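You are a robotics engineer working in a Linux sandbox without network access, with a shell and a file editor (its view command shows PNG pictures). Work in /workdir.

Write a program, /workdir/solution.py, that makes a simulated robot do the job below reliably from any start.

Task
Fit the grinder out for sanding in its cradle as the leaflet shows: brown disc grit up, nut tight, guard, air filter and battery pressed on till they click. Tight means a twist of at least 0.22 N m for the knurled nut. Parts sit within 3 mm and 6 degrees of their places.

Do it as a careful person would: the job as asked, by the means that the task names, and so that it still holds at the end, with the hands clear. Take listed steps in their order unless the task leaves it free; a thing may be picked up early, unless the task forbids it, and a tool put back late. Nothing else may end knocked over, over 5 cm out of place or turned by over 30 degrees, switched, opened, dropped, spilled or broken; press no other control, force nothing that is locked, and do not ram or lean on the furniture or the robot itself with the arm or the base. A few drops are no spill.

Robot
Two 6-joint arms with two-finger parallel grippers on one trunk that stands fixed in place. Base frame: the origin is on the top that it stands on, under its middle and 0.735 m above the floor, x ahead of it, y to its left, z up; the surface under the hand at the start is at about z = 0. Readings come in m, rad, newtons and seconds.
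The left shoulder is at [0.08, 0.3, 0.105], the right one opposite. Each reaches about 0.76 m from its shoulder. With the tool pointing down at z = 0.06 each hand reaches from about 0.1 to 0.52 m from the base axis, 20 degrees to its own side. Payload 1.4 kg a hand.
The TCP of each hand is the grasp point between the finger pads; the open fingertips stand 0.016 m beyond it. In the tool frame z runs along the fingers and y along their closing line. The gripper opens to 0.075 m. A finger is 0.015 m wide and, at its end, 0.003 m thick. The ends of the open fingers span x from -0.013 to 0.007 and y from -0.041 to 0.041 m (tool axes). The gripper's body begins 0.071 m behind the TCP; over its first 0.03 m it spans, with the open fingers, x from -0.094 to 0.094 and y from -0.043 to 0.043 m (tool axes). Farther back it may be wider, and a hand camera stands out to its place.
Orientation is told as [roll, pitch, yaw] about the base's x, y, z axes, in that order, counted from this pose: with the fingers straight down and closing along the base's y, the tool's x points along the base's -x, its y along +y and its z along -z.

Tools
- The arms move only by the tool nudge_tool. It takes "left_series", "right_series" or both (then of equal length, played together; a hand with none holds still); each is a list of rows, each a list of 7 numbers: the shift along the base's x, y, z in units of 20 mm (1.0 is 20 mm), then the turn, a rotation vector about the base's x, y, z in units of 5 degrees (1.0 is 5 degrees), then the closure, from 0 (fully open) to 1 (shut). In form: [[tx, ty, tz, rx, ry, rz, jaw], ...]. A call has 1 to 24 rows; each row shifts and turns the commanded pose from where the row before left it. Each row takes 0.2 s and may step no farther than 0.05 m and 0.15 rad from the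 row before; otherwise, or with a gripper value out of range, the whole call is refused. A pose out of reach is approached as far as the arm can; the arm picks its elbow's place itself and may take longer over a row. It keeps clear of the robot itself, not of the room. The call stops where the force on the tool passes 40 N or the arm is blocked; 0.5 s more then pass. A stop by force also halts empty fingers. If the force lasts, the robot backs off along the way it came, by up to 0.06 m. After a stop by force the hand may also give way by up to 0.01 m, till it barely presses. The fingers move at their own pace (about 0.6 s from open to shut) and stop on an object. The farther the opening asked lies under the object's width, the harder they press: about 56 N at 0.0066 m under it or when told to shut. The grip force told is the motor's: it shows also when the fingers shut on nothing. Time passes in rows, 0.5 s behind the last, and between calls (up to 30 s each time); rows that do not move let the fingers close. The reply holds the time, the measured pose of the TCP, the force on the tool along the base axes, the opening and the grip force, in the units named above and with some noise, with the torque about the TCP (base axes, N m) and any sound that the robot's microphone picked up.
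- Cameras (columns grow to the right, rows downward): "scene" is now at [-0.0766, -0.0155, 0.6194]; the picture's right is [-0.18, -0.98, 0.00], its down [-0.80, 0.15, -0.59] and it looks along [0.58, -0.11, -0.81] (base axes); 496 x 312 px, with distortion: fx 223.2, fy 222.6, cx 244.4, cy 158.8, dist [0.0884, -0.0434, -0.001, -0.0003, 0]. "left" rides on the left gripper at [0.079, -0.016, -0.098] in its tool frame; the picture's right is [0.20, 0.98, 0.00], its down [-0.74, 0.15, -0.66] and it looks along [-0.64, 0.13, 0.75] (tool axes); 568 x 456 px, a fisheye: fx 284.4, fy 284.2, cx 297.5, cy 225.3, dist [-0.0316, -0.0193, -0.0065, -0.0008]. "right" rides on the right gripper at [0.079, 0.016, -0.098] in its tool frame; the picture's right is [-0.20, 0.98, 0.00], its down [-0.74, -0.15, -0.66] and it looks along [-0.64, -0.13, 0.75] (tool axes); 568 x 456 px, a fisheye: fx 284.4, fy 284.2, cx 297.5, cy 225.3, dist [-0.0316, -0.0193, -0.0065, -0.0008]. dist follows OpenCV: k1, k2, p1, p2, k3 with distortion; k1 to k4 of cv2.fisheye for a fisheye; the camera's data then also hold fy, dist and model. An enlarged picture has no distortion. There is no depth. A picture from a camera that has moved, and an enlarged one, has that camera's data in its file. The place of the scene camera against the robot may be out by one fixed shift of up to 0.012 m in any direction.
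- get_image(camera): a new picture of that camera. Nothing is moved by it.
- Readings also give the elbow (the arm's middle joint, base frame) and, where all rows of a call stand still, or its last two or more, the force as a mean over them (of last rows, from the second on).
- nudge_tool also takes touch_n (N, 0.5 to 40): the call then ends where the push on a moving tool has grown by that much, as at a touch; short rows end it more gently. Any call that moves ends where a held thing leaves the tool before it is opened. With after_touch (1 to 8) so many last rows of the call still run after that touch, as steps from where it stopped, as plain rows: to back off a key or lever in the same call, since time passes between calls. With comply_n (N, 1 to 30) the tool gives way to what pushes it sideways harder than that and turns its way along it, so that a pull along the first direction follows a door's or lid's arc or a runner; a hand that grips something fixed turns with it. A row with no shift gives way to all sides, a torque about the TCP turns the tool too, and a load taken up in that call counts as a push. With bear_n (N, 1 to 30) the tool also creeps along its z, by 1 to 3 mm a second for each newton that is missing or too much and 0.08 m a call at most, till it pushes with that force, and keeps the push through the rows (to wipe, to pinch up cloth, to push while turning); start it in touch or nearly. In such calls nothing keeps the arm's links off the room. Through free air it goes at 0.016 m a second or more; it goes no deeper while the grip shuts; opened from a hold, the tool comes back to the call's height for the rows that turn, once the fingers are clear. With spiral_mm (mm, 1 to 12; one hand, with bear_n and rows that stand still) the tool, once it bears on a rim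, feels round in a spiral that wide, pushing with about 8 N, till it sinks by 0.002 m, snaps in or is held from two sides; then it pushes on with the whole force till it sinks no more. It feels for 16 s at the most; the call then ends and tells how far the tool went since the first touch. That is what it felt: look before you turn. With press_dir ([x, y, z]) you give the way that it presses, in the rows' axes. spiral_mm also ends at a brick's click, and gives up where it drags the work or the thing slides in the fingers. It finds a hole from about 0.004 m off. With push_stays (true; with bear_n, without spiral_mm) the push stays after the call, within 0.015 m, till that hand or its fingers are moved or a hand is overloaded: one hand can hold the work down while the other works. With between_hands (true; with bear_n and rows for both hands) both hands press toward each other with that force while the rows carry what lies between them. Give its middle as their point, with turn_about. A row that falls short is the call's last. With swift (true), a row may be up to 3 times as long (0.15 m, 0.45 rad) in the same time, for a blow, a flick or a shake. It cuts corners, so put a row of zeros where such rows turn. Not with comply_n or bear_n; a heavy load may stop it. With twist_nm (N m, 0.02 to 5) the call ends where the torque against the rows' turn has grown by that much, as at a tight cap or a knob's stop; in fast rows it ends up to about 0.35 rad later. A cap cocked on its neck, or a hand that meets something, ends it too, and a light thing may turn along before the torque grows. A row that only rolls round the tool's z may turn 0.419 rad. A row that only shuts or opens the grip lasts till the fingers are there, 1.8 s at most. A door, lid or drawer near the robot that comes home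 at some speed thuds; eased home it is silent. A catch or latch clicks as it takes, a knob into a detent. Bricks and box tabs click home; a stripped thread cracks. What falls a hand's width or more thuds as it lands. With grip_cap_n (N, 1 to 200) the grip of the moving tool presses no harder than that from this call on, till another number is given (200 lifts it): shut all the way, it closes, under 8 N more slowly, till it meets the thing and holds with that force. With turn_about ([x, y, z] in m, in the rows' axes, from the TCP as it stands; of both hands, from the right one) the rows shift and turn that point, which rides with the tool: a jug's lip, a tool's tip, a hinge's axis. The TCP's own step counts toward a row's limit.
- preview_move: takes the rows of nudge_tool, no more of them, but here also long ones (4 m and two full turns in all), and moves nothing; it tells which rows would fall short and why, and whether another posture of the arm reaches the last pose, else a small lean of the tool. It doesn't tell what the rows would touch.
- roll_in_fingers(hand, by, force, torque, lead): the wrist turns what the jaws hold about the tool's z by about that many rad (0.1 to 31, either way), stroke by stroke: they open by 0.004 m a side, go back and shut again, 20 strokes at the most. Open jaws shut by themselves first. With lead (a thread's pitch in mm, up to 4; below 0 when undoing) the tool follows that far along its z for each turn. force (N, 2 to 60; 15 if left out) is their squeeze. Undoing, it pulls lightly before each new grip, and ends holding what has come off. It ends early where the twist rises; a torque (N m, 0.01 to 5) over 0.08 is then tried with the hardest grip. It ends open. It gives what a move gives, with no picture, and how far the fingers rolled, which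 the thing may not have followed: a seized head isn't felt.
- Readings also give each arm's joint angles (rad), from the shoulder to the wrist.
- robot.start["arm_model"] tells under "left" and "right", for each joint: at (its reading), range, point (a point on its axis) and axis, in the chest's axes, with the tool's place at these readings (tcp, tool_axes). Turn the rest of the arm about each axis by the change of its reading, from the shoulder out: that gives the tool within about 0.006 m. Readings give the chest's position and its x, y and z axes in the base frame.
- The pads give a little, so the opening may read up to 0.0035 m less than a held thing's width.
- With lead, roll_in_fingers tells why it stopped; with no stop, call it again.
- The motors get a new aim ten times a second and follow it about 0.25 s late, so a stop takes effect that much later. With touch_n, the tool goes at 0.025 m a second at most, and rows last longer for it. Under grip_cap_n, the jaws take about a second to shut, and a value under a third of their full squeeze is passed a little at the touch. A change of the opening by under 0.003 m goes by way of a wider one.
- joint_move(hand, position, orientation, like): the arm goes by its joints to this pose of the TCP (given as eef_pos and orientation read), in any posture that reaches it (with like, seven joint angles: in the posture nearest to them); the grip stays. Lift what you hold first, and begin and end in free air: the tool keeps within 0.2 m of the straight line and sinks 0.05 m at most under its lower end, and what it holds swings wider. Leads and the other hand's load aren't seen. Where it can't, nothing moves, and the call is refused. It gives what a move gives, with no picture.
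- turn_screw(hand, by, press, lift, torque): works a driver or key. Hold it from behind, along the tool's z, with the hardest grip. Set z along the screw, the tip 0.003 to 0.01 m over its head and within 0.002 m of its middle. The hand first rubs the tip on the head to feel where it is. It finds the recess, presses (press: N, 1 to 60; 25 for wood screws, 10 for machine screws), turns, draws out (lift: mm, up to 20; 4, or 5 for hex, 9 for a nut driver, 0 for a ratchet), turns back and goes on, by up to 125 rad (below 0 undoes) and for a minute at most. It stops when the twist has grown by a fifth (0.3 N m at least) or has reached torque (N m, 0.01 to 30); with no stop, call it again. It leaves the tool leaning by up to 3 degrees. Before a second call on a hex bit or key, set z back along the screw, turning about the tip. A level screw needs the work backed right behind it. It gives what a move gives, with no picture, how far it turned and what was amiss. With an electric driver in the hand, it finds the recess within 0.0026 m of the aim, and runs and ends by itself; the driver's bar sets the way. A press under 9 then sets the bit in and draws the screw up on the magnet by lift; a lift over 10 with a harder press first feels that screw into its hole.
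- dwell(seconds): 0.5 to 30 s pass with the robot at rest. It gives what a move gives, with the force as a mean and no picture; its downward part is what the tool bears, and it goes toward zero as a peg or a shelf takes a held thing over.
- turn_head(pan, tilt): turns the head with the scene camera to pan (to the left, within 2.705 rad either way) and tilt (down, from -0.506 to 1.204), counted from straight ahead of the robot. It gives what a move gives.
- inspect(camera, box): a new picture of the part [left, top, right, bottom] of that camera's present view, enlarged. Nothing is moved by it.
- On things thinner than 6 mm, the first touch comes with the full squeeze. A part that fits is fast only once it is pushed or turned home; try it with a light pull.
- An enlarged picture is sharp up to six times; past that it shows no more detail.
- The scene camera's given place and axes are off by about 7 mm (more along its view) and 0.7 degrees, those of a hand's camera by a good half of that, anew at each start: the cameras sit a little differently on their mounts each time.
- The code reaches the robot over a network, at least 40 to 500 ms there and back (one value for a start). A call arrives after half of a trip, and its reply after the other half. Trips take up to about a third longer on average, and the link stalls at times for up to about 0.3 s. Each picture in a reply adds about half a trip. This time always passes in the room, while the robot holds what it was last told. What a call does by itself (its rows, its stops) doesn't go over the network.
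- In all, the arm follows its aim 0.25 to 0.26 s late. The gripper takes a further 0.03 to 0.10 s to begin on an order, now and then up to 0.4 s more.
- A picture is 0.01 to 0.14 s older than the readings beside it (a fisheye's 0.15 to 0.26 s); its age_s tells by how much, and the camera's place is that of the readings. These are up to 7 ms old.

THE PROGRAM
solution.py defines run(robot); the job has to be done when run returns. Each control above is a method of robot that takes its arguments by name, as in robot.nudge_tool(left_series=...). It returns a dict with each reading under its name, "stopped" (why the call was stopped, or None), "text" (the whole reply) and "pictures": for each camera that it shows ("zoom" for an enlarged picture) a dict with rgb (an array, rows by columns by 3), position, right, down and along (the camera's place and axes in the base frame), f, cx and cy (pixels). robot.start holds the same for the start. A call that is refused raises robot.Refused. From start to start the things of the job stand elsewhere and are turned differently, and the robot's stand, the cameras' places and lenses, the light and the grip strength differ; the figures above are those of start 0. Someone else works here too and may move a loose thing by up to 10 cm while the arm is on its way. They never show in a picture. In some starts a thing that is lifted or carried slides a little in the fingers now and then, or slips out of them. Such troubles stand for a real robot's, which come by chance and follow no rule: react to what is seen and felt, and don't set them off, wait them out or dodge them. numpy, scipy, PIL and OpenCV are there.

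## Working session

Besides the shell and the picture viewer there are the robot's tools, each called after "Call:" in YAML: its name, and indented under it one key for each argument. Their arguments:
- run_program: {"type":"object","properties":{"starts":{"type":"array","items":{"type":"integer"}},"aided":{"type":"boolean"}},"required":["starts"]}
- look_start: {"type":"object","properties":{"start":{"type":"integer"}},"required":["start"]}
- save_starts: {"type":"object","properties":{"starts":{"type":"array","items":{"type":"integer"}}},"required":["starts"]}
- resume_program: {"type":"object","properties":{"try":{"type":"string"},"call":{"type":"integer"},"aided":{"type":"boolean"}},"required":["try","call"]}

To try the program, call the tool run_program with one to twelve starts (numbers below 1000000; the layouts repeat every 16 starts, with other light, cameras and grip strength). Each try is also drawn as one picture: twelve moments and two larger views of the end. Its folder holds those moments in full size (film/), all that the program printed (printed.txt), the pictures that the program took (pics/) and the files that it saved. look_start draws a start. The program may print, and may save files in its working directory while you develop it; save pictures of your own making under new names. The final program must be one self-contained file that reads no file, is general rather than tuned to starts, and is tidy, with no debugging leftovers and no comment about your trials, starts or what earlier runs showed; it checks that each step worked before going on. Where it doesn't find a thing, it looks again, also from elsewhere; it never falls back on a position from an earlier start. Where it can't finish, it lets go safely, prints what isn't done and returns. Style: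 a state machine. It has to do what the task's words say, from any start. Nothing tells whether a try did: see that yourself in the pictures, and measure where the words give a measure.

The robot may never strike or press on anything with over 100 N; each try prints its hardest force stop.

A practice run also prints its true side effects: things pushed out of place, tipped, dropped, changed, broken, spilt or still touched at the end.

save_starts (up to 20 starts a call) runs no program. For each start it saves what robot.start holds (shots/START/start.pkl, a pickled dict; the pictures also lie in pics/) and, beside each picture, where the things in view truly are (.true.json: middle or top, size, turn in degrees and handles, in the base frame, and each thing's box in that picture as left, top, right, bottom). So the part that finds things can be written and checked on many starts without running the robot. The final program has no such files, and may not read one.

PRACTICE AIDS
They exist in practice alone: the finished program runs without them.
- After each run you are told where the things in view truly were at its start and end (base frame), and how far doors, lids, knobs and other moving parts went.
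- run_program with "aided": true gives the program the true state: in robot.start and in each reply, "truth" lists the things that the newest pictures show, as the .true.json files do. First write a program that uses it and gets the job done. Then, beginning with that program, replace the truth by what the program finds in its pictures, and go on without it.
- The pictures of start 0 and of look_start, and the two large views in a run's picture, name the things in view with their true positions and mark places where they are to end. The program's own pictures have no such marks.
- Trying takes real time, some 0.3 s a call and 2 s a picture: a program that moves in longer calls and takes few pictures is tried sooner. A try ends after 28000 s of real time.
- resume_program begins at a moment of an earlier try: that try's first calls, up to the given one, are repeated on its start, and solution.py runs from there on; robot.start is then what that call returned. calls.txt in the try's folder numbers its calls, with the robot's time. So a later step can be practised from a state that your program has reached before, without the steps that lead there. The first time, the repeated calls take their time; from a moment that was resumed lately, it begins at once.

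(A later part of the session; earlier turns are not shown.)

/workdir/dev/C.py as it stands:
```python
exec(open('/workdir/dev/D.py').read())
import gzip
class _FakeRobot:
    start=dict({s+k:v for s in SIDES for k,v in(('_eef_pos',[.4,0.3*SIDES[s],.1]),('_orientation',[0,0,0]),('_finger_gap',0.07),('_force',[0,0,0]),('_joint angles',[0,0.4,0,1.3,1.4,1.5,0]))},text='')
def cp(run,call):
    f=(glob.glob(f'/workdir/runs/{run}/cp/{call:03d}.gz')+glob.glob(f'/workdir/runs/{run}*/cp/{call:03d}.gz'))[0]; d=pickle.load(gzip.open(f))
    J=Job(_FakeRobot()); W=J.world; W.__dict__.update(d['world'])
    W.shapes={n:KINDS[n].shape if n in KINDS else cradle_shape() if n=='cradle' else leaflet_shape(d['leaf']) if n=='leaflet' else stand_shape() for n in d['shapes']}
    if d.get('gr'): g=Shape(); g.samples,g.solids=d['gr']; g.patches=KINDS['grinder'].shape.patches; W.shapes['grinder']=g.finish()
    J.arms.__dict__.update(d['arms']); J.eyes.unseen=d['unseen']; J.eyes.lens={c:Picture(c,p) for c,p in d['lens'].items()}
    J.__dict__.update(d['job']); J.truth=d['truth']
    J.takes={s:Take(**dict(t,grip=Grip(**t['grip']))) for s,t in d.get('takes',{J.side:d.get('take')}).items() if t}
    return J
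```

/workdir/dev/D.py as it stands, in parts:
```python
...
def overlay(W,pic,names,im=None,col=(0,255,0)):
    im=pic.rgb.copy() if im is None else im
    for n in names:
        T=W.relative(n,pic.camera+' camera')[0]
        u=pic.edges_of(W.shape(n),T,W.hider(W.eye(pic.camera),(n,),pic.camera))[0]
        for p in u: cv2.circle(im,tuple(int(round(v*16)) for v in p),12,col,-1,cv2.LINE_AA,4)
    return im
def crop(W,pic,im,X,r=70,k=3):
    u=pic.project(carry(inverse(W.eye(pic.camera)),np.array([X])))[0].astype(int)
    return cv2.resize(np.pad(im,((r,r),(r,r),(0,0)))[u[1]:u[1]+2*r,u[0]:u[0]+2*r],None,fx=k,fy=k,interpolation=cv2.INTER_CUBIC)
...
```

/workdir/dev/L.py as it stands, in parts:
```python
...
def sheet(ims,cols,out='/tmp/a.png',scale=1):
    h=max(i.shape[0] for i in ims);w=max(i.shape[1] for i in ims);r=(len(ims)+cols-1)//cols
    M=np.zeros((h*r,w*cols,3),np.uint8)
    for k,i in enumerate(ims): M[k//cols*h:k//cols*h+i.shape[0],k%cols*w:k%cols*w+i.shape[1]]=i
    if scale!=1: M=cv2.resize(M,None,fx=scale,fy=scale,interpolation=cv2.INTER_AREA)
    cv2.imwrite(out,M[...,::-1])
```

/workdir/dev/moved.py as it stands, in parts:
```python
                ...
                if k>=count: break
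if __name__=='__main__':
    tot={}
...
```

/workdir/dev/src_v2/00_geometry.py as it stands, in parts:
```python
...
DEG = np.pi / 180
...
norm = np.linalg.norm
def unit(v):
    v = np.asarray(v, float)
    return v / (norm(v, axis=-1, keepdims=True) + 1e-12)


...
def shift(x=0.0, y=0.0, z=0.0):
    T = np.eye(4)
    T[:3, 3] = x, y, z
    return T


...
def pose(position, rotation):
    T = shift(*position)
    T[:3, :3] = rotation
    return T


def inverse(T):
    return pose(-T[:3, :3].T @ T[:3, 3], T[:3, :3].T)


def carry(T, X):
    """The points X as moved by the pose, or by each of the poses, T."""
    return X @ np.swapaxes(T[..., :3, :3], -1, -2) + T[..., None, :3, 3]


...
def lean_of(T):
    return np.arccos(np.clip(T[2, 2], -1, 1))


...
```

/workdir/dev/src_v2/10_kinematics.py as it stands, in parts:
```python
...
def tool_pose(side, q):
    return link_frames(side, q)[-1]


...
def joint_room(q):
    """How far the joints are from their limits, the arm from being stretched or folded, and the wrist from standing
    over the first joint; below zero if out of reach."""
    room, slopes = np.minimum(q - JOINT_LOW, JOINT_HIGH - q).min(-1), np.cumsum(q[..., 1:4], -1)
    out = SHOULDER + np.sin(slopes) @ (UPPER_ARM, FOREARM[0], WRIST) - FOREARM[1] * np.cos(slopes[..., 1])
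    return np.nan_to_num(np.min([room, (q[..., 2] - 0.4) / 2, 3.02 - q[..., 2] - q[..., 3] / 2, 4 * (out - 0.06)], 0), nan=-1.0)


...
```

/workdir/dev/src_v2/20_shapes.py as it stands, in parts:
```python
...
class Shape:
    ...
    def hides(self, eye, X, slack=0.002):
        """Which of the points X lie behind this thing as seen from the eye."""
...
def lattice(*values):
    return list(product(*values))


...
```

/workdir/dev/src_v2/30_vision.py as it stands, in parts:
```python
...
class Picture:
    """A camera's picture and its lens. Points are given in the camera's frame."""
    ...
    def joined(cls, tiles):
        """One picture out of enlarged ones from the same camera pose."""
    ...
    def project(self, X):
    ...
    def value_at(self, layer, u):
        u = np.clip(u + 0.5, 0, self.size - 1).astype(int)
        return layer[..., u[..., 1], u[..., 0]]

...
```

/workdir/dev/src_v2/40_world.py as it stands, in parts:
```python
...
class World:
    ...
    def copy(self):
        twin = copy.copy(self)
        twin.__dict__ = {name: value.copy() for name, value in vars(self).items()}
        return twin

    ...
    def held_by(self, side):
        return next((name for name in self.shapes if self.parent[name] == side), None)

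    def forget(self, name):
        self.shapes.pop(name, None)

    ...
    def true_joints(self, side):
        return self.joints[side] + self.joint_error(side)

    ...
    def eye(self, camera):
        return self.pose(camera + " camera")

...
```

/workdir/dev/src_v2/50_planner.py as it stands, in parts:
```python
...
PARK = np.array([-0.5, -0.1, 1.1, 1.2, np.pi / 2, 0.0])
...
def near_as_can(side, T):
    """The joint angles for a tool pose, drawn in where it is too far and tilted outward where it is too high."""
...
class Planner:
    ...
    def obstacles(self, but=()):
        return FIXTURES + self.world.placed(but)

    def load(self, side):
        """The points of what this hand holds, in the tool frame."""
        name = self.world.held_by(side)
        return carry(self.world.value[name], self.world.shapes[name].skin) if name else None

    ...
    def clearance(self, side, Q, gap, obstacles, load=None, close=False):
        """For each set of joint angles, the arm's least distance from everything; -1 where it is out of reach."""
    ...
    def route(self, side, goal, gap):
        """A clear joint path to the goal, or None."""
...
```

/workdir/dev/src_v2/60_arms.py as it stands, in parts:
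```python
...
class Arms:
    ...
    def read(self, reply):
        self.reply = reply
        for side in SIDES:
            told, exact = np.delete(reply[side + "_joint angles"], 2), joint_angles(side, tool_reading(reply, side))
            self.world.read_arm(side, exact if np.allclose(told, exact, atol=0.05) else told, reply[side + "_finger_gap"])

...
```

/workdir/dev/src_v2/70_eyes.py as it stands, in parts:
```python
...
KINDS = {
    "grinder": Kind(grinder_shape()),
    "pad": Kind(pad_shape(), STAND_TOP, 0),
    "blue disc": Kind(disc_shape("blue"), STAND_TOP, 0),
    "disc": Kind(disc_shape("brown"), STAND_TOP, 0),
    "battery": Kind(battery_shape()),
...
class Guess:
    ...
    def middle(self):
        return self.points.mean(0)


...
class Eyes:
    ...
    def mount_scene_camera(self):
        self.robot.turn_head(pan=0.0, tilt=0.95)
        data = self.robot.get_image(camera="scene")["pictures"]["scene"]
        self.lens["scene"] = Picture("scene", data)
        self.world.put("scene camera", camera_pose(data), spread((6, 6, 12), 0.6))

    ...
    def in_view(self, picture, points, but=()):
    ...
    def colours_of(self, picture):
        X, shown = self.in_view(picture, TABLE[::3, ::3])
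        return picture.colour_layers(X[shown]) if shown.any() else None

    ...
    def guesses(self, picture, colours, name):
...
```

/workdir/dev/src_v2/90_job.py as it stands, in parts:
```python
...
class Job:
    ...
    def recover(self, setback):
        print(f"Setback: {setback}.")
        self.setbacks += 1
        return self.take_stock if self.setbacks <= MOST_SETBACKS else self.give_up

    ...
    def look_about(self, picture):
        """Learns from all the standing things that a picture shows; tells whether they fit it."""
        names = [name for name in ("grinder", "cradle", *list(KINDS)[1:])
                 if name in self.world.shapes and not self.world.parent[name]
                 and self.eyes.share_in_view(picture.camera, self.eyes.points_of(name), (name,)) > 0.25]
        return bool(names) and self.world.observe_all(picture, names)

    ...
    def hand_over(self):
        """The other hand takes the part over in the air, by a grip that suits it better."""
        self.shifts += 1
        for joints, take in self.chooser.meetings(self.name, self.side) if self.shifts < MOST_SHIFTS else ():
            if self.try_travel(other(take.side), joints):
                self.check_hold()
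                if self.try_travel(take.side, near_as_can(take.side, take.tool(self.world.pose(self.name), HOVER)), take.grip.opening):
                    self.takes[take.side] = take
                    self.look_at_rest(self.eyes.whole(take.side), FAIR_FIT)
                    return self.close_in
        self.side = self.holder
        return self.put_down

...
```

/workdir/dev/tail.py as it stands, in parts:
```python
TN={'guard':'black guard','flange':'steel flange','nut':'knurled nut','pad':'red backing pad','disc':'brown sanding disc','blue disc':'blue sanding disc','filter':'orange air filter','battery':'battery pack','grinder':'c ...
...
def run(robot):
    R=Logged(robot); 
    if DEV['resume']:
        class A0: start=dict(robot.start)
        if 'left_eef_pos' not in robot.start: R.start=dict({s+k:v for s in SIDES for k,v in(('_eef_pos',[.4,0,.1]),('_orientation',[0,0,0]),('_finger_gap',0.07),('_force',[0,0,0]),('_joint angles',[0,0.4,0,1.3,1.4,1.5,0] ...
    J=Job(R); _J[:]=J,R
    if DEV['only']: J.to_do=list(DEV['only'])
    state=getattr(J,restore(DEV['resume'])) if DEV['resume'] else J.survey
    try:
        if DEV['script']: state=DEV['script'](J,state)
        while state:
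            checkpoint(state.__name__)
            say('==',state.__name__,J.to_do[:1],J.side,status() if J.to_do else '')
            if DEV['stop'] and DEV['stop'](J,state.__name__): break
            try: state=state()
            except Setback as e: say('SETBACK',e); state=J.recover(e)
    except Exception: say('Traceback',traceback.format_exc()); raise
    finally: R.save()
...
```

```bash
cd /workdir; cat dev/fallen.py; cat dev/L.py; sed -n 1,130p src/20_shapes.py; python3 - <<'E'
import pickle
L=pickle.load(open('/workdir/runs/039_start105/log.pkl','rb'))
print([t for t in L[427][2]['truth'] if 'brown' in t['name']])
E
```

```text
exec(open('/workdir/dev/C.py').read())
import ast
def fallen(parts,run='036'):
    """yields start, name, truth, (cp call, survey picture), (cp call, side, hand picture)"""
    for d in sorted(glob.glob(f'/workdir/runs/{run}_start*')):
        L=None; lines=open(d+'/dev.txt').read().split('\n'); num=lambda l:int(l[1:].split()[0])
        for k,l in enumerate(lines):
            if '] SURVEY' in l and l.split()[-1] in parts:
                name=l.split()[-1]; L=L or pickle.load(open(d+'/log.pkl','rb')); c0,c1=num(l),num(lines[k+1]); t=ast.literal_eval(lines[k+1].split('LIES')[1].strip().split(None,1)[1])
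                pic=Picture.joined([Picture('scene',L[i][2]['pictures']['zoom']) for i in range(c0+1,c1+1)])
                n=next((x for x in lines[k+2:k+5] if 'NEAR' in x),None); near=None
                if n: s=n.split()[-1]; near=(num(n),s,Picture(s,L[num(n)+1][2]['pictures'][s]))
                yield os.path.basename(d),name,t,(c0,pic),near
_cp=cp
def cp(run,call):
    J=_cp(run,call)
    for n in list(J.world.shapes):
        if n.endswith('lump'): J.world.forget(n)
    return J
import glob,pickle,time,json,os,sys
for _f in sorted(glob.glob('/workdir/src/*.py')): exec(compile(open(_f).read(),_f,'exec'))
np.set_printoptions(precision=4,suppress=True,linewidth=190)
def loadrun(run,start): return pickle.load(open(glob.glob(f'/workdir/runs/{run:03d}_start{start}/log.pkl')[0],'rb'))
def sheet(ims,cols,out='/tmp/a.png',scale=1):
    h=max(i.shape[0] for i in ims);w=max(i.shape[1] for i in ims);r=(len(ims)+cols-1)//cols
    M=np.zeros((h*r,w*cols,3),np.uint8)
    for k,i in enumerate(ims): M[k//cols*h:k//cols*h+i.shape[0],k%cols*w:k%cols*w+i.shape[1]]=i
    if scale!=1: M=cv2.resize(M,None,fx=scale,fy=scale,interpolation=cv2.INTER_AREA)
    cv2.imwrite(out,M[...,::-1])
# ---------------------------------------------------------------------------------------------------------------------
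# Shapes: edges for the cameras, convex solids for occlusion and clearance. The builders' measures are in mm.
# ---------------------------------------------------------------------------------------------------------------------

CREASE, OUTLINE, MARK, ROUND = range(4)


class Shape:
    """An edge sample holds its place, its direction, the normals of the two faces at it, a radius and a kind."""

    def __init__(self, step=3.0):
        self.step, self.samples, self.solids, self.patches = step, [], [], []

    def _edge(self, P, direction, first, second, radius, kind):
        if second is None:
            second, kind = first, MARK
        columns = (P * MM, unit(direction), unit(first), unit(second), [radius * MM], [kind])
        self.samples.append(np.hstack([np.broadcast_to(c, (len(P), np.shape(c)[-1])) for c in columns]))

    def line(self, A, B, first, second=None, radius=0.0, kind=CREASE):
        A, B = np.array(A, float), np.array(B, float)
        count = max(2, round(norm(B - A) / self.step))
        self._edge(A + (np.arange(count)[:, None] + 0.5) / count * (B - A), B - A, first, second, radius, kind)

    def arc(self, R, z, first, second=None, radius=0.0, kind=CREASE, span=(0, 360), at=(0, 0, 0), axes=np.eye(3)):
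        """An arc about the third axis; its faces' normals are given as (outward, along the axis)."""
        count = round(max(R / self.step, 3) * (span[1] - span[0]) * DEG)
        out, up = circle(count, *span) @ axes, axes[2]
        normals = [n and n[0] * out + n[1] * up for n in (first, second)]
        self._edge(at + R * out + z * up, np.cross(up, out), *normals, radius, kind)

    def rod(self, A, B, R, side=(0, 0, 0)):
        """The two outlines of a cylinder, or the one toward the given side."""
        self.line(A, B, side, side, R, ROUND)
        self.line(B, A, side, side, R, ROUND)

    def solid(self, points):
        self.solids.append(np.array(points, float) * MM)

    def drum(self, *levels, at=(0, 0, 0)):
        """A round solid through the given (radius, height) pairs."""
        self.solid(np.vstack([at + R * circle(16 if R > 10 else 8) + z * EZ for R, z in levels]))

    def block(self, low, high):
        self.solid(list(product(*zip(low, high))))

    def box(self, corner, opposite, radius=0.0, kind=CREASE, skip=()):
        """A block and its edges, but for those of the faces in skip, given as (axis, 0 or 1)."""
        low, high = np.minimum(corner, opposite) * 1.0, np.maximum(corner, opposite) * 1.0
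        ends, axes = np.array([low + radius, high - radius]), np.eye(3)
        for k, a, b in product(range(3), (0, 1), (0, 1)):
            i, j = (k + 1) % 3, (k + 2) % 3
            if (i, a) not in skip and (j, b) not in skip:
                A, B = ends.copy()
                A[i] = B[i] = ends[a, i]
                A[j] = B[j] = ends[b, j]
                self.line(A, B, axes[i] * (2 * a - 1), axes[j] * (2 * b - 1), radius, kind)
        self.block(low + 0.3 * radius, high - 0.3 * radius)

    def patch(self, colour, points, facing=(0, 0, 0)):
        """Points at which a picture of the thing shows this colour, if it is taken from the side that they face."""
        self.patches.append((colour, np.array(points, float) * MM, np.array(facing)))

    def finish(self, is_round=False):
        self.is_round = is_round
        A = np.vstack(self.samples or [np.zeros((0, 14))])
        self.P, self.direction, self.first, self.second = np.split(A[:, :12], 4, axis=1)
        self.radius, self.kind = A[:, 12:13], A[:, 13]
        faces = [np.unique(ConvexHull(points).equations.round(6), axis=0) for points in self.solids]
        self.planes, self.starts = np.vstack(faces), np.cumsum([0] + [len(f) for f in faces[:-1]])
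        corners = np.vstack(self.solids)
        self.low, self.high = corners.min(0), corners.max(0)
        self.middle, self.reach = (self.low + self.high) / 2, norm(self.high - self.low) / 2
        points = np.vstack([corners, self.P])
        self.skin = points[np.unique((points / 0.008).round(), axis=0, return_index=True)[1]]
        return self

    def with_part(self, part, T):
        """This shape together with another that is fixed on it at pose T."""
        whole, A = Shape(), np.vstack(part.samples)
        A[:, :12] = np.hstack([carry(T, part.P), *(v @ T[:3, :3].T for v in (part.direction, part.first, part.second))])
        whole.samples, whole.solids = [*self.samples, A], self.solids + [carry(T, points) for points in part.solids]
        whole.patches = self.patches + [(colour, carry(T, points), T[:3, :3] @ facing) for colour, points, facing in part.patches]
        return whole.finish()

    def contour(self, eye):
        """The edges as seen from the eye: points, outward normals, whether they face it, whether they are outline."""
        sight = unit(self.P - eye)
        a, b = (self.first * sight).sum(1), (self.second * sight).sum(1)
        mean, normal = unit(self.first + self.second), unit(np.cross(self.direction, sight))
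        rounded, outward = self.kind == ROUND, (normal * mean).sum(1) >= 0
        outline = rounded | (a * b < 0)
        grazed = unit(normal - sight * self.radius / norm(self.P - eye, axis=1, keepdims=True))
        normal = np.where(rounded[:, None], grazed, np.where(outward[:, None], normal, -normal))
        facing = np.where(rounded, outward, outline | ((np.maximum(a, b) < -0.12) & (self.kind != OUTLINE)))
        facing &= np.abs((self.direction * sight).sum(1)) < 0.97
        return self.P + self.radius * np.where(outline[:, None], normal, mean), normal, facing, outline

    def hides(self, eye, X, slack=0.002):
        """Which of the points X lie behind this thing as seen from the eye."""
        length, sight = norm(X - eye, axis=1), unit(X - eye)
        hidden = norm(np.cross(sight, self.middle - eye), axis=1) < self.reach
        rate = sight[hidden] @ self.planes[:, :3].T
        rate[np.abs(rate) < 1e-9] = 1e-9
        way = -(self.planes[:, :3] @ eye + self.planes[:, 3]) / rate
        enter = np.maximum.reduceat(np.where(rate < 0, way, -9), self.starts, 1)
        leave = np.minimum.reduceat(np.where(rate > 0, way, 9), self.starts, 1)
        hidden[hidden] = ((enter < leave) & (leave > 0) & (enter < length[hidden, None] - slack)).any(1)
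        return hidden

    def distance(self, X, matters):
        """A lower bound of the points' distances from the thing; it is close where they are under matters."""
        distance = np.maximum(self.low - X, X - self.high).max(-1)
        near = distance < matters
        heights = X[near] @ self.planes[:, :3].T + self.planes[:, 3]
        distance[near] = np.maximum(distance[near], np.maximum.reduceat(heights, self.starts, 1).min(1))
        return distance


def lattice(*values):
    return list(product(*values))


def grinder_shape():
    """Origin under the spindle on the table, x toward the battery, y along the side handle."""
    s = Shape()
    s.rod((0, 0, 125), (0, 0, 161.5), 4.6)
    s.arc(4.4, 163.7, (0, 1))
    s.drum((4.7, 121), (4.7, 164))
    s.arc(8.8, 121.7, (0, 1))
[{'name': 'brown sanding disc', 'centre': [0.482, 0.015, 0.001], 'size': [0.1, 0.1, 0.001], 'yaw': 117.0, 'tilt': 180, 'foot_top_z': [0.0, 0.001]}]
```

```bash
cd /workdir; cat > dev/seekset.py <<'E'
"""replays the searches for fallen parts: yields (tag,name,J,picture,truth)"""
exec(open('/workdir/dev/C.py').read())
import re
def episodes(run,parts,most=2):
    for d in sorted(glob.glob(f'/workdir/runs/{run}_start*')):
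        L=None; seen={}
        states=[(int(m[1]),m[2],m[3]) for l in open(d+'/dev.txt') if (m:=re.match(r"\[\s*(\d+)\s+\d+s\] == (\w+) \['(\w+)'\]",l))]
        for k,(n,s,name) in enumerate(states[:-1]):
            if s=='find' and name in parts and states[k+1][0]>n+5 and states[k-1][1] in('take_stock','put_down'):
                seen[name]=seen.get(name,0)+1
                if seen[name]<=most:
                    L=L or pickle.load(open(d+'/log.pkl','rb')); yield os.path.basename(d),name,n,states[k+1][0],L
def replay(tag,name,a,b,L):
    J=cp(tag,a); J.world.forget(name); tr=None; tiles=[]; first=True
    for i in range(a,min(b+40,len(L))):
        for t in L[i][2].get('truth') or []:
            if t['name']==TN[name] and (tr is None or i<=b): tr=t
    tr=tr or J.truth.get(TN[name])
    for i in range(a+1,b+2):
        n,kw,r=L[i] if i<=b else ('end',{}, {})
        if n=='inspect' and kw['camera']=='scene': tiles.append(Picture('scene',r['pictures']['zoom'])); continue
        if tiles: yield i-1,J,Picture.joined(tiles),tr; tiles=[]
        if 'left_eef_pos' in r: J.arms.read(r)
        if n=='get_image':
            p=Picture(kw['camera'],r['pictures'][kw['camera']]); J.look_about(p); yield i,J,p,tr
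def err(name,T,tr):
    s=KINDS[name].shape; c=carry(T,s.middle[None])[0]
    return norm(c-tr['centre'])*1000,abs(lean_of(T)/DEG-tr['tilt'])
if __name__=='__main__':
    k=int(sys.argv[1]); out=[]
    for j,(tag,name,a,b,L) in enumerate(episodes(sys.argv[2],sys.argv[3].split(','),1)):
        if j%2!=k: continue
        for c,(i,J,p,tr) in enumerate(replay(tag,name,a,b,L)):
            if c>5: break
            p._directed=None; out.append((tag,name,i,J.world.copy(),J.eyes.lens,p,tr))
        print(tag,name,a,b,tr and (tr['centre'],tr['tilt']),flush=True)
    pickle.dump(out,open(f'/tmp/seek{k}.pkl','wb'))
E
export OMP_NUM_THREADS=1 OPENBLAS_NUM_THREADS=1; time (for k in 0 1; do python3 dev/seekset.py $k 039 guard,flange,pad,disc,nut,filter,battery > /tmp/o$k.txt 2>&1 & done; wait); cat /tmp/o0.txt /tmp/o1.txt | sort | awk '{print substr($1,10),$2,$5,$6,$7,$8}' | tr '\n' ';'; ls -la /tmp/seek*.pkl; free -g
```

```text
104 battery ([0.472, -0.331, 0.031], 90);104 disc ([0.382, 0.261, 0.034], 42);104 filter ([0.396, -0.246, 0.022], 0);104 flange ([0.246, 0.145, 0.004], 0);104 guard ([0.152, -0.281, 0.027], 0);104 nut ([0.407, 0.123, 0.035], 126);104 pad ([0.37, 0.26, 0.039], 139);105 battery ([0.236, -0.088, 0.05], 0);105 disc ([0.505, 0.213, 0.001], 0);105 filter ([0.328, -0.329, 0.022], 0);105 flange ([0.476, 0.037, 0.004], 0);105 guard ([0.232, -0.244, 0.027], 0);105 nut ([0.433, -0.201, 0.007], 0);105 pad ([0.37, 0.201, 0.012], 10);106 flange ([0.155, 0.168, 0.004], 0);106 guard ([0.087, -0.141, 0.027], 0);107 battery ([0.467, -0.147, 0.05], 0);107 disc ([0.419, 0.289, 0.061], 0);107 filter ([0.082, -0.024, 0.022], 180);107 flange ([0.237, -0.092, 0.004], 0);107 guard ([0.262, -0.144, 0.047], 90);107 nut ([0.203, 0.067, 0.007], 0);107 pad ([0.356, 0.204, 0.051], 103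);108 battery ([0.542, -0.205, 0.031], 90);108 disc ([0.42, 0.24, 0.061], 0);108 filter ([0.415, -0.271, 0.022], 0);108 flange ([0.102, 0.07, 0.004], 0);108 guard ([0.144, -0.31, 0.027], 180);108 nut ([0.278, -0.058, 0.007], 0);108 pad ([0.338, 0.203, 0.013], 175);109 disc ([0.375, 0.192, 0.012], 4);109 flange ([0.179, 0.08, 0.004], 0);109 guard ([0.138, -0.166, 0.027], 0);109 pad ([0.489, 0.196, 0.009], 180);110 battery ([0.49, -0.49, 0.05], 0);110 disc ([0.437, 0.079, 0.034], 43);110 filter ([0.167, -0.234, 0.022], 0);110 flange ([0.263, 0.14, 0.004], 0);110 guard ([0.119, -0.499, 0.027], 0);110 nut ([0.309, -0.557, 0.007], 0);110 pad ([0.267, 0.079, 0.034], 45);111 battery ([0.418, -0.571, 0.05], 0);111 disc ([0.367, 0.002, 0.005], 5);111 filter ([0.181, -0.385, 0.022], 0);111 flange ([0.201, -0.087, 0.004], 0);111 guard ([0.157, -0.542, 0.027], 0);111 nut ([0.322, -0.445, 0.007], 0);111 pad ([0.279, -0.049, 0.02], 167);112 disc ([0.439, 0.131, 0.046], 68);112 filter ([0.167, -0.08, 0.021], 90);112 flange ([0.202, 0.012, 0.004], 0);112 guard ([0.318, -0.525, 0.027], 0);112 nut ([0.451, 0.079, 0.007], 0);112 pad ([0.339, 0.179, 0.009], 0);113 battery ([0.416, -0.371, 0.031], 90);113 disc ([0.496, 0.24, 0.001], 0);113 filter ([0.167, -0.248, 0.022], 0);113 flange ([0.238, 0.154, 0.004], 0);113 guard ([0.186, -0.362, 0.027], 0);113 nut ([0.377, -0.29, 0.007], 0);113 pad ([0.438, 0.206, 0.044], 129);114 flange ([0.28, -0.056, 0.004], 0);114 guard ([0.253, -0.253, 0.027], 0);114 pad ([0.298, 0.18, 0.05], 90);116 battery ([0.392, -0.295, 0.031], 90);116 filter ([0.498, -0.277, 0.022], 0);116 flange ([0.232, 0.082, 0.004], 0);116 guard ([0.119, -0.089, 0.027], 0);116 nut ([0.384, -0.244, 0.007], 0);116 pad ([0.411, 0.206, 0.038], 51);-rw-r--r-- 1 agent agent 1033530001 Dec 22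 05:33 /tmp/seek0.pkl
-rw-r--r-- 1 agent agent 1091796256 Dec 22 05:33 /tmp/seek1.pkl
               total        used        free      shared  buff/cache   available
Mem:               3           0           2           0           1           3
Swap:              0           0           0
real	0m36.031s
user	0m46.850s
sys	0m17.928s
```

```bash
cd /workdir; rm /tmp/seek?.pkl; cat > dev/seek1.py <<'E'
src=open('/workdir/dev/seekset.py').read().split("if __name__")[0]; exec(src)
k=int(sys.argv[1]); out=[]
for j,(tag,name,a,b,L) in enumerate(episodes('039',sys.argv[2].split(','),1)):
    if j%2!=k: continue
    for c,(i,J,p,tr) in enumerate(replay(tag,name,a,b,L)):
        if c>3: break
        E=J.eyes; W=J.world; col=E.colours_of(p); t0=time.time()
        if not col or not tr: continue
        shape=KINDS[name].shape; view=W.eye(p.camera); vis=E.in_view(p,np.array(tr['centre'])+0.5*shape.reach*np.array(lattice((-1,0,1),(-1,0,1),[0.2])))[1].mean()
        G=E.guesses(p,col,name); rows=[]
        for g in G:
            X=carry(inverse(view),g.points); u=p.project(X); hull=cv2.convexHull(u.astype(np.float32))[:,0]; mid=hull.mean(0)
            ring=np.vstack([np.linspace(a_,b_,4,endpoint=False) for a_,b_ in zip(hull,np.roll(hull,1,0))]); r=norm(hull-mid,axis=1).mean()
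            ring=ring+unit(ring-mid)*max(4,0.2*r)
            T=inverse(view)@g.pose; cs=[c_ for c_,pt,f in shape.patches if f@(inverse(T)[:3,3]-pt[0])>=-0.001]
            halo=p.value_at(col[cs[0]],ring).mean() if cs else 0
            Lf=inverse(W.pose('leaflet')); far=view[:3,3]+3*(g.points-view[:3,3])
            leaf=W.shapes['leaflet'].hides(carry(Lf,view[None,:3,3])[0],carry(Lf,far)).mean()
            rows.append((g.rating,*err(name,g.pose,tr),lean_of(g.pose)/DEG,halo,leaf,norm((g.middle-W.pose(name)[:3,3])[:2])*1000))
        out.append((tag,name,i,p.camera,vis,tr['tilt'],rows,time.time()-t0))
pickle.dump(out,open(f'/tmp/seek{k}.pkl','wb'))
E
export OMP_NUM_THREADS=1 OPENBLAS_NUM_THREADS=1; time (for k in 0 1; do python3 dev/seek1.py $k pad,disc,nut,battery > /tmp/o$k.txt 2>&1 & done; wait); cat /tmp/o?.txt; cat > /tmp/show.py <<'E'
import pickle
O=sorted(pickle.load(open('/tmp/seek0.pkl','rb'))+pickle.load(open('/tmp/seek1.pkl','rb')),key=lambda o:(o[1],o[0],o[2]))
for tag,name,i,cam,vis,tilt,rows,t in O:
    good=[r for r in rows if r[1]<22 and r[2]<20]; bad=[r for r in rows if not(r[1]<22 and r[2]<20)]
    f=lambda r:f"{r[0]:.2f} e{r[1]:.0f} t{r[3]:.0f} h{r[4]:.1f} l{r[5]:.1f}"
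    print(name,tag[-3:],i,cam[0],f"v{vis:.1f} t{tilt}",'|',f(good[0]) if good else '-','|',f(bad[0]) if bad else '-')
E
python3 /tmp/show.py
```

```text
battery 104 609 s v1.0 t90 | 1.05 e17 t87 h0.0 l0.0 | 0.88 e571 t171 h0.2 l0.0
battery 104 611 r v1.0 t90 | 0.93 e11 t91 h0.0 l0.0 | -
battery 105 627 s v1.0 t0 | 0.99 e3 t1 h0.0 l0.0 | 0.90 e35 t175 h0.0 l0.0
battery 105 630 l v1.0 t0 | 1.00 e5 t0 h0.0 l0.0 | -
battery 107 580 s v1.0 t0 | 1.00 e15 t0 h0.0 l0.2 | 0.87 e497 t173 h0.4 l0.0
battery 107 582 l v1.0 t0 | 0.98 e17 t0 h0.0 l0.0 | 0.89 e25 t176 h0.0 l0.0
battery 108 570 s v1.0 t90 | 1.07 e15 t91 h0.1 l0.6 | 0.88 e19 t146 h0.1 l0.3
battery 108 573 l v1.0 t90 | - | -
battery 108 577 r v1.0 t90 | 0.92 e11 t90 h0.0 l0.5 | 0.87 e569 t96 h0.1 l0.0
battery 108 579 r v1.0 t90 | - | -
battery 110 516 s v1.0 t0 | 1.13 e15 t1 h0.0 l0.0 | 1.03 e18 t178 h0.0 l0.0
battery 110 518 r v1.0 t0 | 0.97 e11 t0 h0.0 l0.1 | -
battery 111 465 s v1.0 t0 | 1.09 e16 t1 h0.0 l0.0 | 0.99 e39 t9 h0.2 l0.0
battery 111 467 r v0.9 t0 | 0.97 e6 t1 h0.1 l0.0 | -
battery 113 618 s v1.0 t90 | 1.01 e10 t86 h0.0 l0.0 | -
battery 113 622 l v1.0 t90 | 1.01 e10 t91 h0.0 l0.0 | 0.89 e27 t95 h0.0 l0.0
battery 116 437 s v1.0 t90 | 1.10 e13 t90 h0.0 l0.0 | 0.84 e492 t167 h0.2 l0.0
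battery 116 440 l v1.0 t90 | 1.01 e13 t90 h0.0 l0.0 | -
disc 104 284 s v1.0 t42 | 1.14 e4 t42 h0.0 l0.0 | 1.14 e6 t62 h0.0 l0.0
disc 104 286 l v0.9 t42 | 1.14 e4 t42 h0.0 l0.0 | 1.12 e11 t94 h0.0 l0.0
disc 104 288 l v0.8 t42 | 1.13 e6 t36 h0.2 l0.0 | -
disc 104 295 s v1.0 t42 | 1.14 e6 t42 h0.0 l0.0 | 0.84 e124 t21 h0.2 l0.0
disc 105 319 s v0.8 t0 | 1.11 e4 t1 h0.0 l0.0 | 1.11 e7 t92 h0.0 l0.0
disc 105 321 l v1.0 t0 | 1.10 e4 t1 h0.0 l0.0 | -
disc 105 323 l v1.0 t0 | 1.12 e4 t1 h0.0 l0.0 | 0.90 e91 t149 h0.4 l0.6
disc 105 325 l v0.7 t0 | 1.05 e2 t1 h0.0 l0.0 | -
disc 107 320 s v1.0 t0 | 1.13 e10 t1 h0.0 l0.0 | 1.13 e12 t92 h0.0 l0.0
disc 107 322 l v1.0 t0 | 1.12 e10 t1 h0.0 l0.0 | 1.11 e16 t69 h0.0 l0.0
disc 107 324 l v1.0 t0 | 1.13 e10 t1 h0.0 l0.0 | 1.11 e16 t100 h0.0 l0.0
disc 107 326 l v1.0 t0 | 1.12 e9 t1 h0.0 l0.0 | 1.09 e14 t100 h0.0 l0.0
disc 108 277 s v1.0 t0 | 1.14 e7 t1 h0.0 l0.0 | 1.14 e6 t88 h0.0 l0.0
disc 108 279 l v1.0 t0 | 1.11 e6 t1 h0.0 l0.0 | 1.10 e6 t98 h0.0 l0.0
disc 109 283 s v0.9 t4 | 1.12 e5 t4 h0.0 l0.0 | 1.13 e4 t80 h0.0 l0.0
disc 109 286 l v0.8 t4 | 0.83 e4 t20 h0.0 l0.0 | 0.94 e9 t78 h0.0 l0.0
disc 109 288 l v0.9 t4 | - | 0.89 e33 t11 h0.3 l0.0
disc 109 295 s v0.9 t4 | 1.13 e5 t4 h0.0 l0.0 | 1.13 e2 t80 h0.0 l0.0
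disc 110 263 s v0.9 t43 | 1.08 e13 t42 h0.0 l0.0 | 1.12 e400 t140 h0.8 l0.1
disc 110 265 r v0.0 t43 | - | 1.00 e337 t49 h0.2 l0.0
disc 110 267 r v0.0 t43 | - | 1.13 e456 t143 h0.7 l0.0
disc 110 269 r v0.0 t43 | - | 0.98 e459 t53 h0.1 l0.0
disc 111 250 s v1.0 t5 | 1.12 e11 t5 h0.0 l0.0 | 1.13 e13 t68 h0.0 l0.0
disc 111 253 l v0.8 t5 | 1.10 e12 t5 h0.0 l0.0 | 0.92 e234 t140 h0.2 l0.6
disc 112 290 s v0.9 t68 | - | 1.12 e168 t137 h0.6 l0.0
disc 112 292 l v0.9 t68 | - | 0.98 e134 t152 h0.2 l0.7
disc 112 294 l v0.7 t68 | - | 1.00 e170 t138 h0.6 l0.2
disc 112 297 l v0.9 t68 | - | 0.95 e140 t138 h0.3 l0.6
disc 113 307 s v0.9 t0 | - | 1.05 e325 t46 h0.4 l0.0
disc 113 309 l v1.0 t0 | - | -
disc 113 311 l v1.0 t0 | 0.88 e7 t1 h0.0 l0.0 | 0.96 e101 t45 h0.2 l0.0
disc 113 318 s v0.9 t0 | - | 1.09 e61 t135 h0.6 l0.0
nut 104 466 s v0.0 t126 | - | -
nut 104 468 l v0.9 t126 | - | 0.97 e10 t63 h0.0 l0.0
nut 104 470 l v0.8 t126 | - | 0.86 e14 t45 h0.0 l0.0
nut 105 501 s v1.0 t0 | 1.07 e12 t2 h0.0 l0.0 | 0.95 e13 t176 h0.0 l0.0
nut 105 504 l v1.0 t0 | 0.98 e15 t4 h0.0 l0.0 | 0.97 e14 t177 h0.0 l0.0
nut 107 411 s v1.0 t0 | - | 1.06 e23 t26 h0.0 l0.0
nut 107 414 l v1.0 t0 | - | 0.95 e10 t26 h0.0 l0.0
nut 108 365 s v1.0 t0 | - | 0.96 e16 t42 h0.0 l0.0
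nut 108 368 l v1.0 t0 | 1.08 e9 t1 h0.0 l0.0 | 0.92 e11 t172 h0.0 l0.0
nut 110 332 s v1.0 t0 | - | 1.10 e25 t3 h0.0 l0.0
nut 110 334 r v1.0 t0 | 1.03 e6 t3 h0.0 l0.0 | 0.94 e8 t101 h0.0 l0.0
nut 111 321 s v1.0 t0 | 1.12 e16 t2 h0.0 l0.0 | 0.97 e17 t175 h0.0 l0.0
nut 111 323 r v1.0 t0 | 1.04 e11 t2 h0.0 l0.0 | 0.93 e7 t102 h0.0 l0.0
nut 112 527 s v1.0 t0 | - | 1.06 e28 t5 h0.0 l0.0
nut 112 529 l v0.8 t0 | - | -
nut 112 531 l v1.0 t0 | - | 0.96 e26 t6 h0.0 l0.0
nut 112 533 l v0.9 t0 | - | -
nut 113 457 s v1.0 t0 | - | 1.03 e32 t9 h0.0 l0.0
nut 113 460 l v1.0 t0 | 1.06 e8 t2 h0.0 l0.0 | 1.03 e14 t178 h0.0 l0.0
nut 116 258 s v1.0 t0 | - | 0.97 e14 t175 h0.0 l0.0
nut 116 261 l v1.0 t0 | 1.05 e14 t3 h0.0 l0.0 | 1.01 e19 t178 h0.0 l0.0
pad 104 179 s v0.8 t139 | - | 0.88 e446 t168 h0.1 l0.0
pad 104 182 l v0.0 t139 | - | -
pad 104 184 l v0.9 t139 | 0.95 e4 t142 h0.0 l0.0 | -
pad 104 186 l v0.8 t139 | 0.83 e19 t133 h0.0 l0.0 | -
pad 105 220 s v0.9 t10 | 1.15 e4 t10 h0.0 l0.0 | 1.07 e5 t72 h0.0 l0.0
pad 105 222 l v0.9 t10 | 1.13 e6 t10 h0.0 l0.0 | -
pad 107 187 s v0.8 t103 | - | 0.93 e413 t165 h0.1 l0.0
pad 107 190 l v0.0 t103 | - | -
pad 107 193 l v0.6 t103 | - | -
pad 107 195 l v0.8 t103 | - | -
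pad 108 196 s v0.9 t175 | - | 0.86 e80 t174 h0.0 l0.0
pad 108 198 l v0.8 t175 | - | -
pad 108 200 l v0.9 t175 | - | -
pad 108 202 l v0.9 t175 | 0.86 e5 t172 h0.0 l0.0 | -
pad 109 178 s v0.8 t180 | - | 0.88 e519 t168 h0.1 l0.0
pad 109 181 l v0.0 t180 | - | -
pad 109 185 r v0.3 t180 | 0.84 e4 t174 h0.1 l0.0 | -
pad 109 188 l v0.9 t180 | 0.90 e3 t176 h0.0 l0.0 | -
pad 110 176 s v0.9 t45 | 1.14 e8 t45 h0.0 l0.0 | -
pad 110 178 l v1.0 t45 | 1.16 e8 t46 h0.0 l0.0 | -
pad 111 163 s v1.0 t167 | - | 0.92 e61 t154 h0.0 l0.0
pad 111 166 l v1.0 t167 | 0.95 e9 t169 h0.0 l0.0 | -
pad 111 168 l v1.0 t167 | 0.93 e8 t165 h0.0 l0.0 | -
pad 112 155 s v0.9 t0 | 1.16 e9 t1 h0.0 l0.0 | 1.07 e11 t75 h0.0 l0.0
pad 112 157 l v1.0 t0 | 1.10 e8 t1 h0.0 l0.0 | -
pad 113 183 s v0.4 t129 | 0.85 e5 t129 h0.0 l0.0 | 0.91 e478 t165 h0.1 l0.0
pad 113 186 l v0.0 t129 | - | -
pad 113 189 l v0.4 t129 | - | -
pad 114 148 s v1.0 t90 | - | -
pad 114 150 l v0.9 t90 | - | -
pad 114 152 l v0.0 t90 | - | -
pad 114 155 l v1.0 t90 | 1.00 e3 t86 h0.0 l0.0 | -
pad 116 169 s v0.4 t51 | 1.16 e8 t50 h0.0 l0.0 | -
pad 116 172 l v0.6 t51 | 1.09 e8 t50 h0.0 l0.1 | 0.97 e8 t75 h0.0 l0.1
real	6m17.524s
user	10m41.344s
sys	0m14.099s
```

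```bash
cd /workdir; cat > /tmp/t.py <<'E'
exec(open('/workdir/dev/C.py').read())
np.set_printoptions(precision=3,suppress=True,linewidth=200)
for run,call in (('039_start104',424),):
    J=cp(run,call); W=J.world; s=J.side; P=J.planner
    q=W.true_joints(s); T=W.pose(s)
    print(run,s,'q',q,'tcp',T[:3,3]*1000,'z',T[:3,2],'y',T[:3,1],'held',W.held_by(s),'gap',W.gap[s],'room',joint_room(q))
    ob=P.obstacles(); ld=P.load(s)
    print(' clr',P.clearance(s,q[None],W.gap[s],ob,ld), 'route park',P.route(s,PARK,W.gap[s]) is not None)
    for n in W.shapes: print('   ',n,P.clearance(s,q[None],W.gap[s],[(W.shapes[n],W.pose(n))]))
    for by in (0.01,0.03,0.06,0.1,0.15,0.2):
        qq=near_as_can(s,shift(z=by)@T); print('  up',by,qq,joint_room(qq),P.clearance(s,qq[None],W.gap[s],ob,ld),tool_pose(s,qq)[:3,3]*1000)
src=open('/workdir/dev/seekset.py').read().split("if __name__")[0]; exec(src)
ims=[]
for tag,name,a,b,L in episodes('039',['pad'],1):
    if tag[-3:] not in('104','108','109','111','113','114','107'): continue
    W2=cp(tag,b).world; 
    if 'pad' not in W2.shapes: continue
    last=None
    for i,J,p,tr in replay(tag,name,a,b,L): last=(J,p)
    J,p=last; im=overlay(W2,p,['pad']); X=carry(W2.pose('pad'),np.array([[0,0,.01]]))[0]
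    ims+=[crop(W2,p,p.rgb,X,75,2.4),crop(W2,p,im,X,75,2.4)]
sheet(ims,4)
E
python3 /tmp/t.py
```

```text
039_start104 right q [ 1.436  0.446  1.992 -0.659  2.766 -1.297] tcp [286.584 102.299 163.789] z [ 0.97   0.23  -0.076] y [-0.092  0.061 -0.994] held None gap 0.0046 room 0.3403244894868651
 clr [-0.001] route park False
    leaflet [0.025]
    grinder [0.011]
    cradle [0.025]
    pad stand [0.025]
    blue disc [0.025]
    blue disc stand [0.025]
    disc stand [0.025]
    battery [0.025]
    filter [0.025]
    nut [0.025]
    disc [0.01]
  up 0.01 [ 1.436  0.424  1.977 -0.622  2.766 -1.297] 0.34032448948686467 [-0.001] [286.584 102.299 173.789]
  up 0.03 [ 1.436  0.384  1.944 -0.549  2.766 -1.297] 0.34032448948686467 [-0.001] [286.584 102.299 193.789]
  up 0.06 [ 1.436  0.333  1.883 -0.437  2.766 -1.297] 0.34032448948686467 [-0.002] [286.584 102.299 223.789]
  up 0.1 [ 1.436  0.284  1.78  -0.285  2.766 -1.297] 0.34032448948686467 [-0.002] [286.584 102.299 263.789]
  up 0.15 [ 1.436  0.254  1.618 -0.093  2.766 -1.297] 0.34032448948686467 [-0.002] [286.584 102.299 313.789]
  up 0.2 [ 1.436  0.262  1.409  0.108  2.766 -1.297] 0.34032448948686467 [-0.001] [286.584 102.299 363.789]
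```

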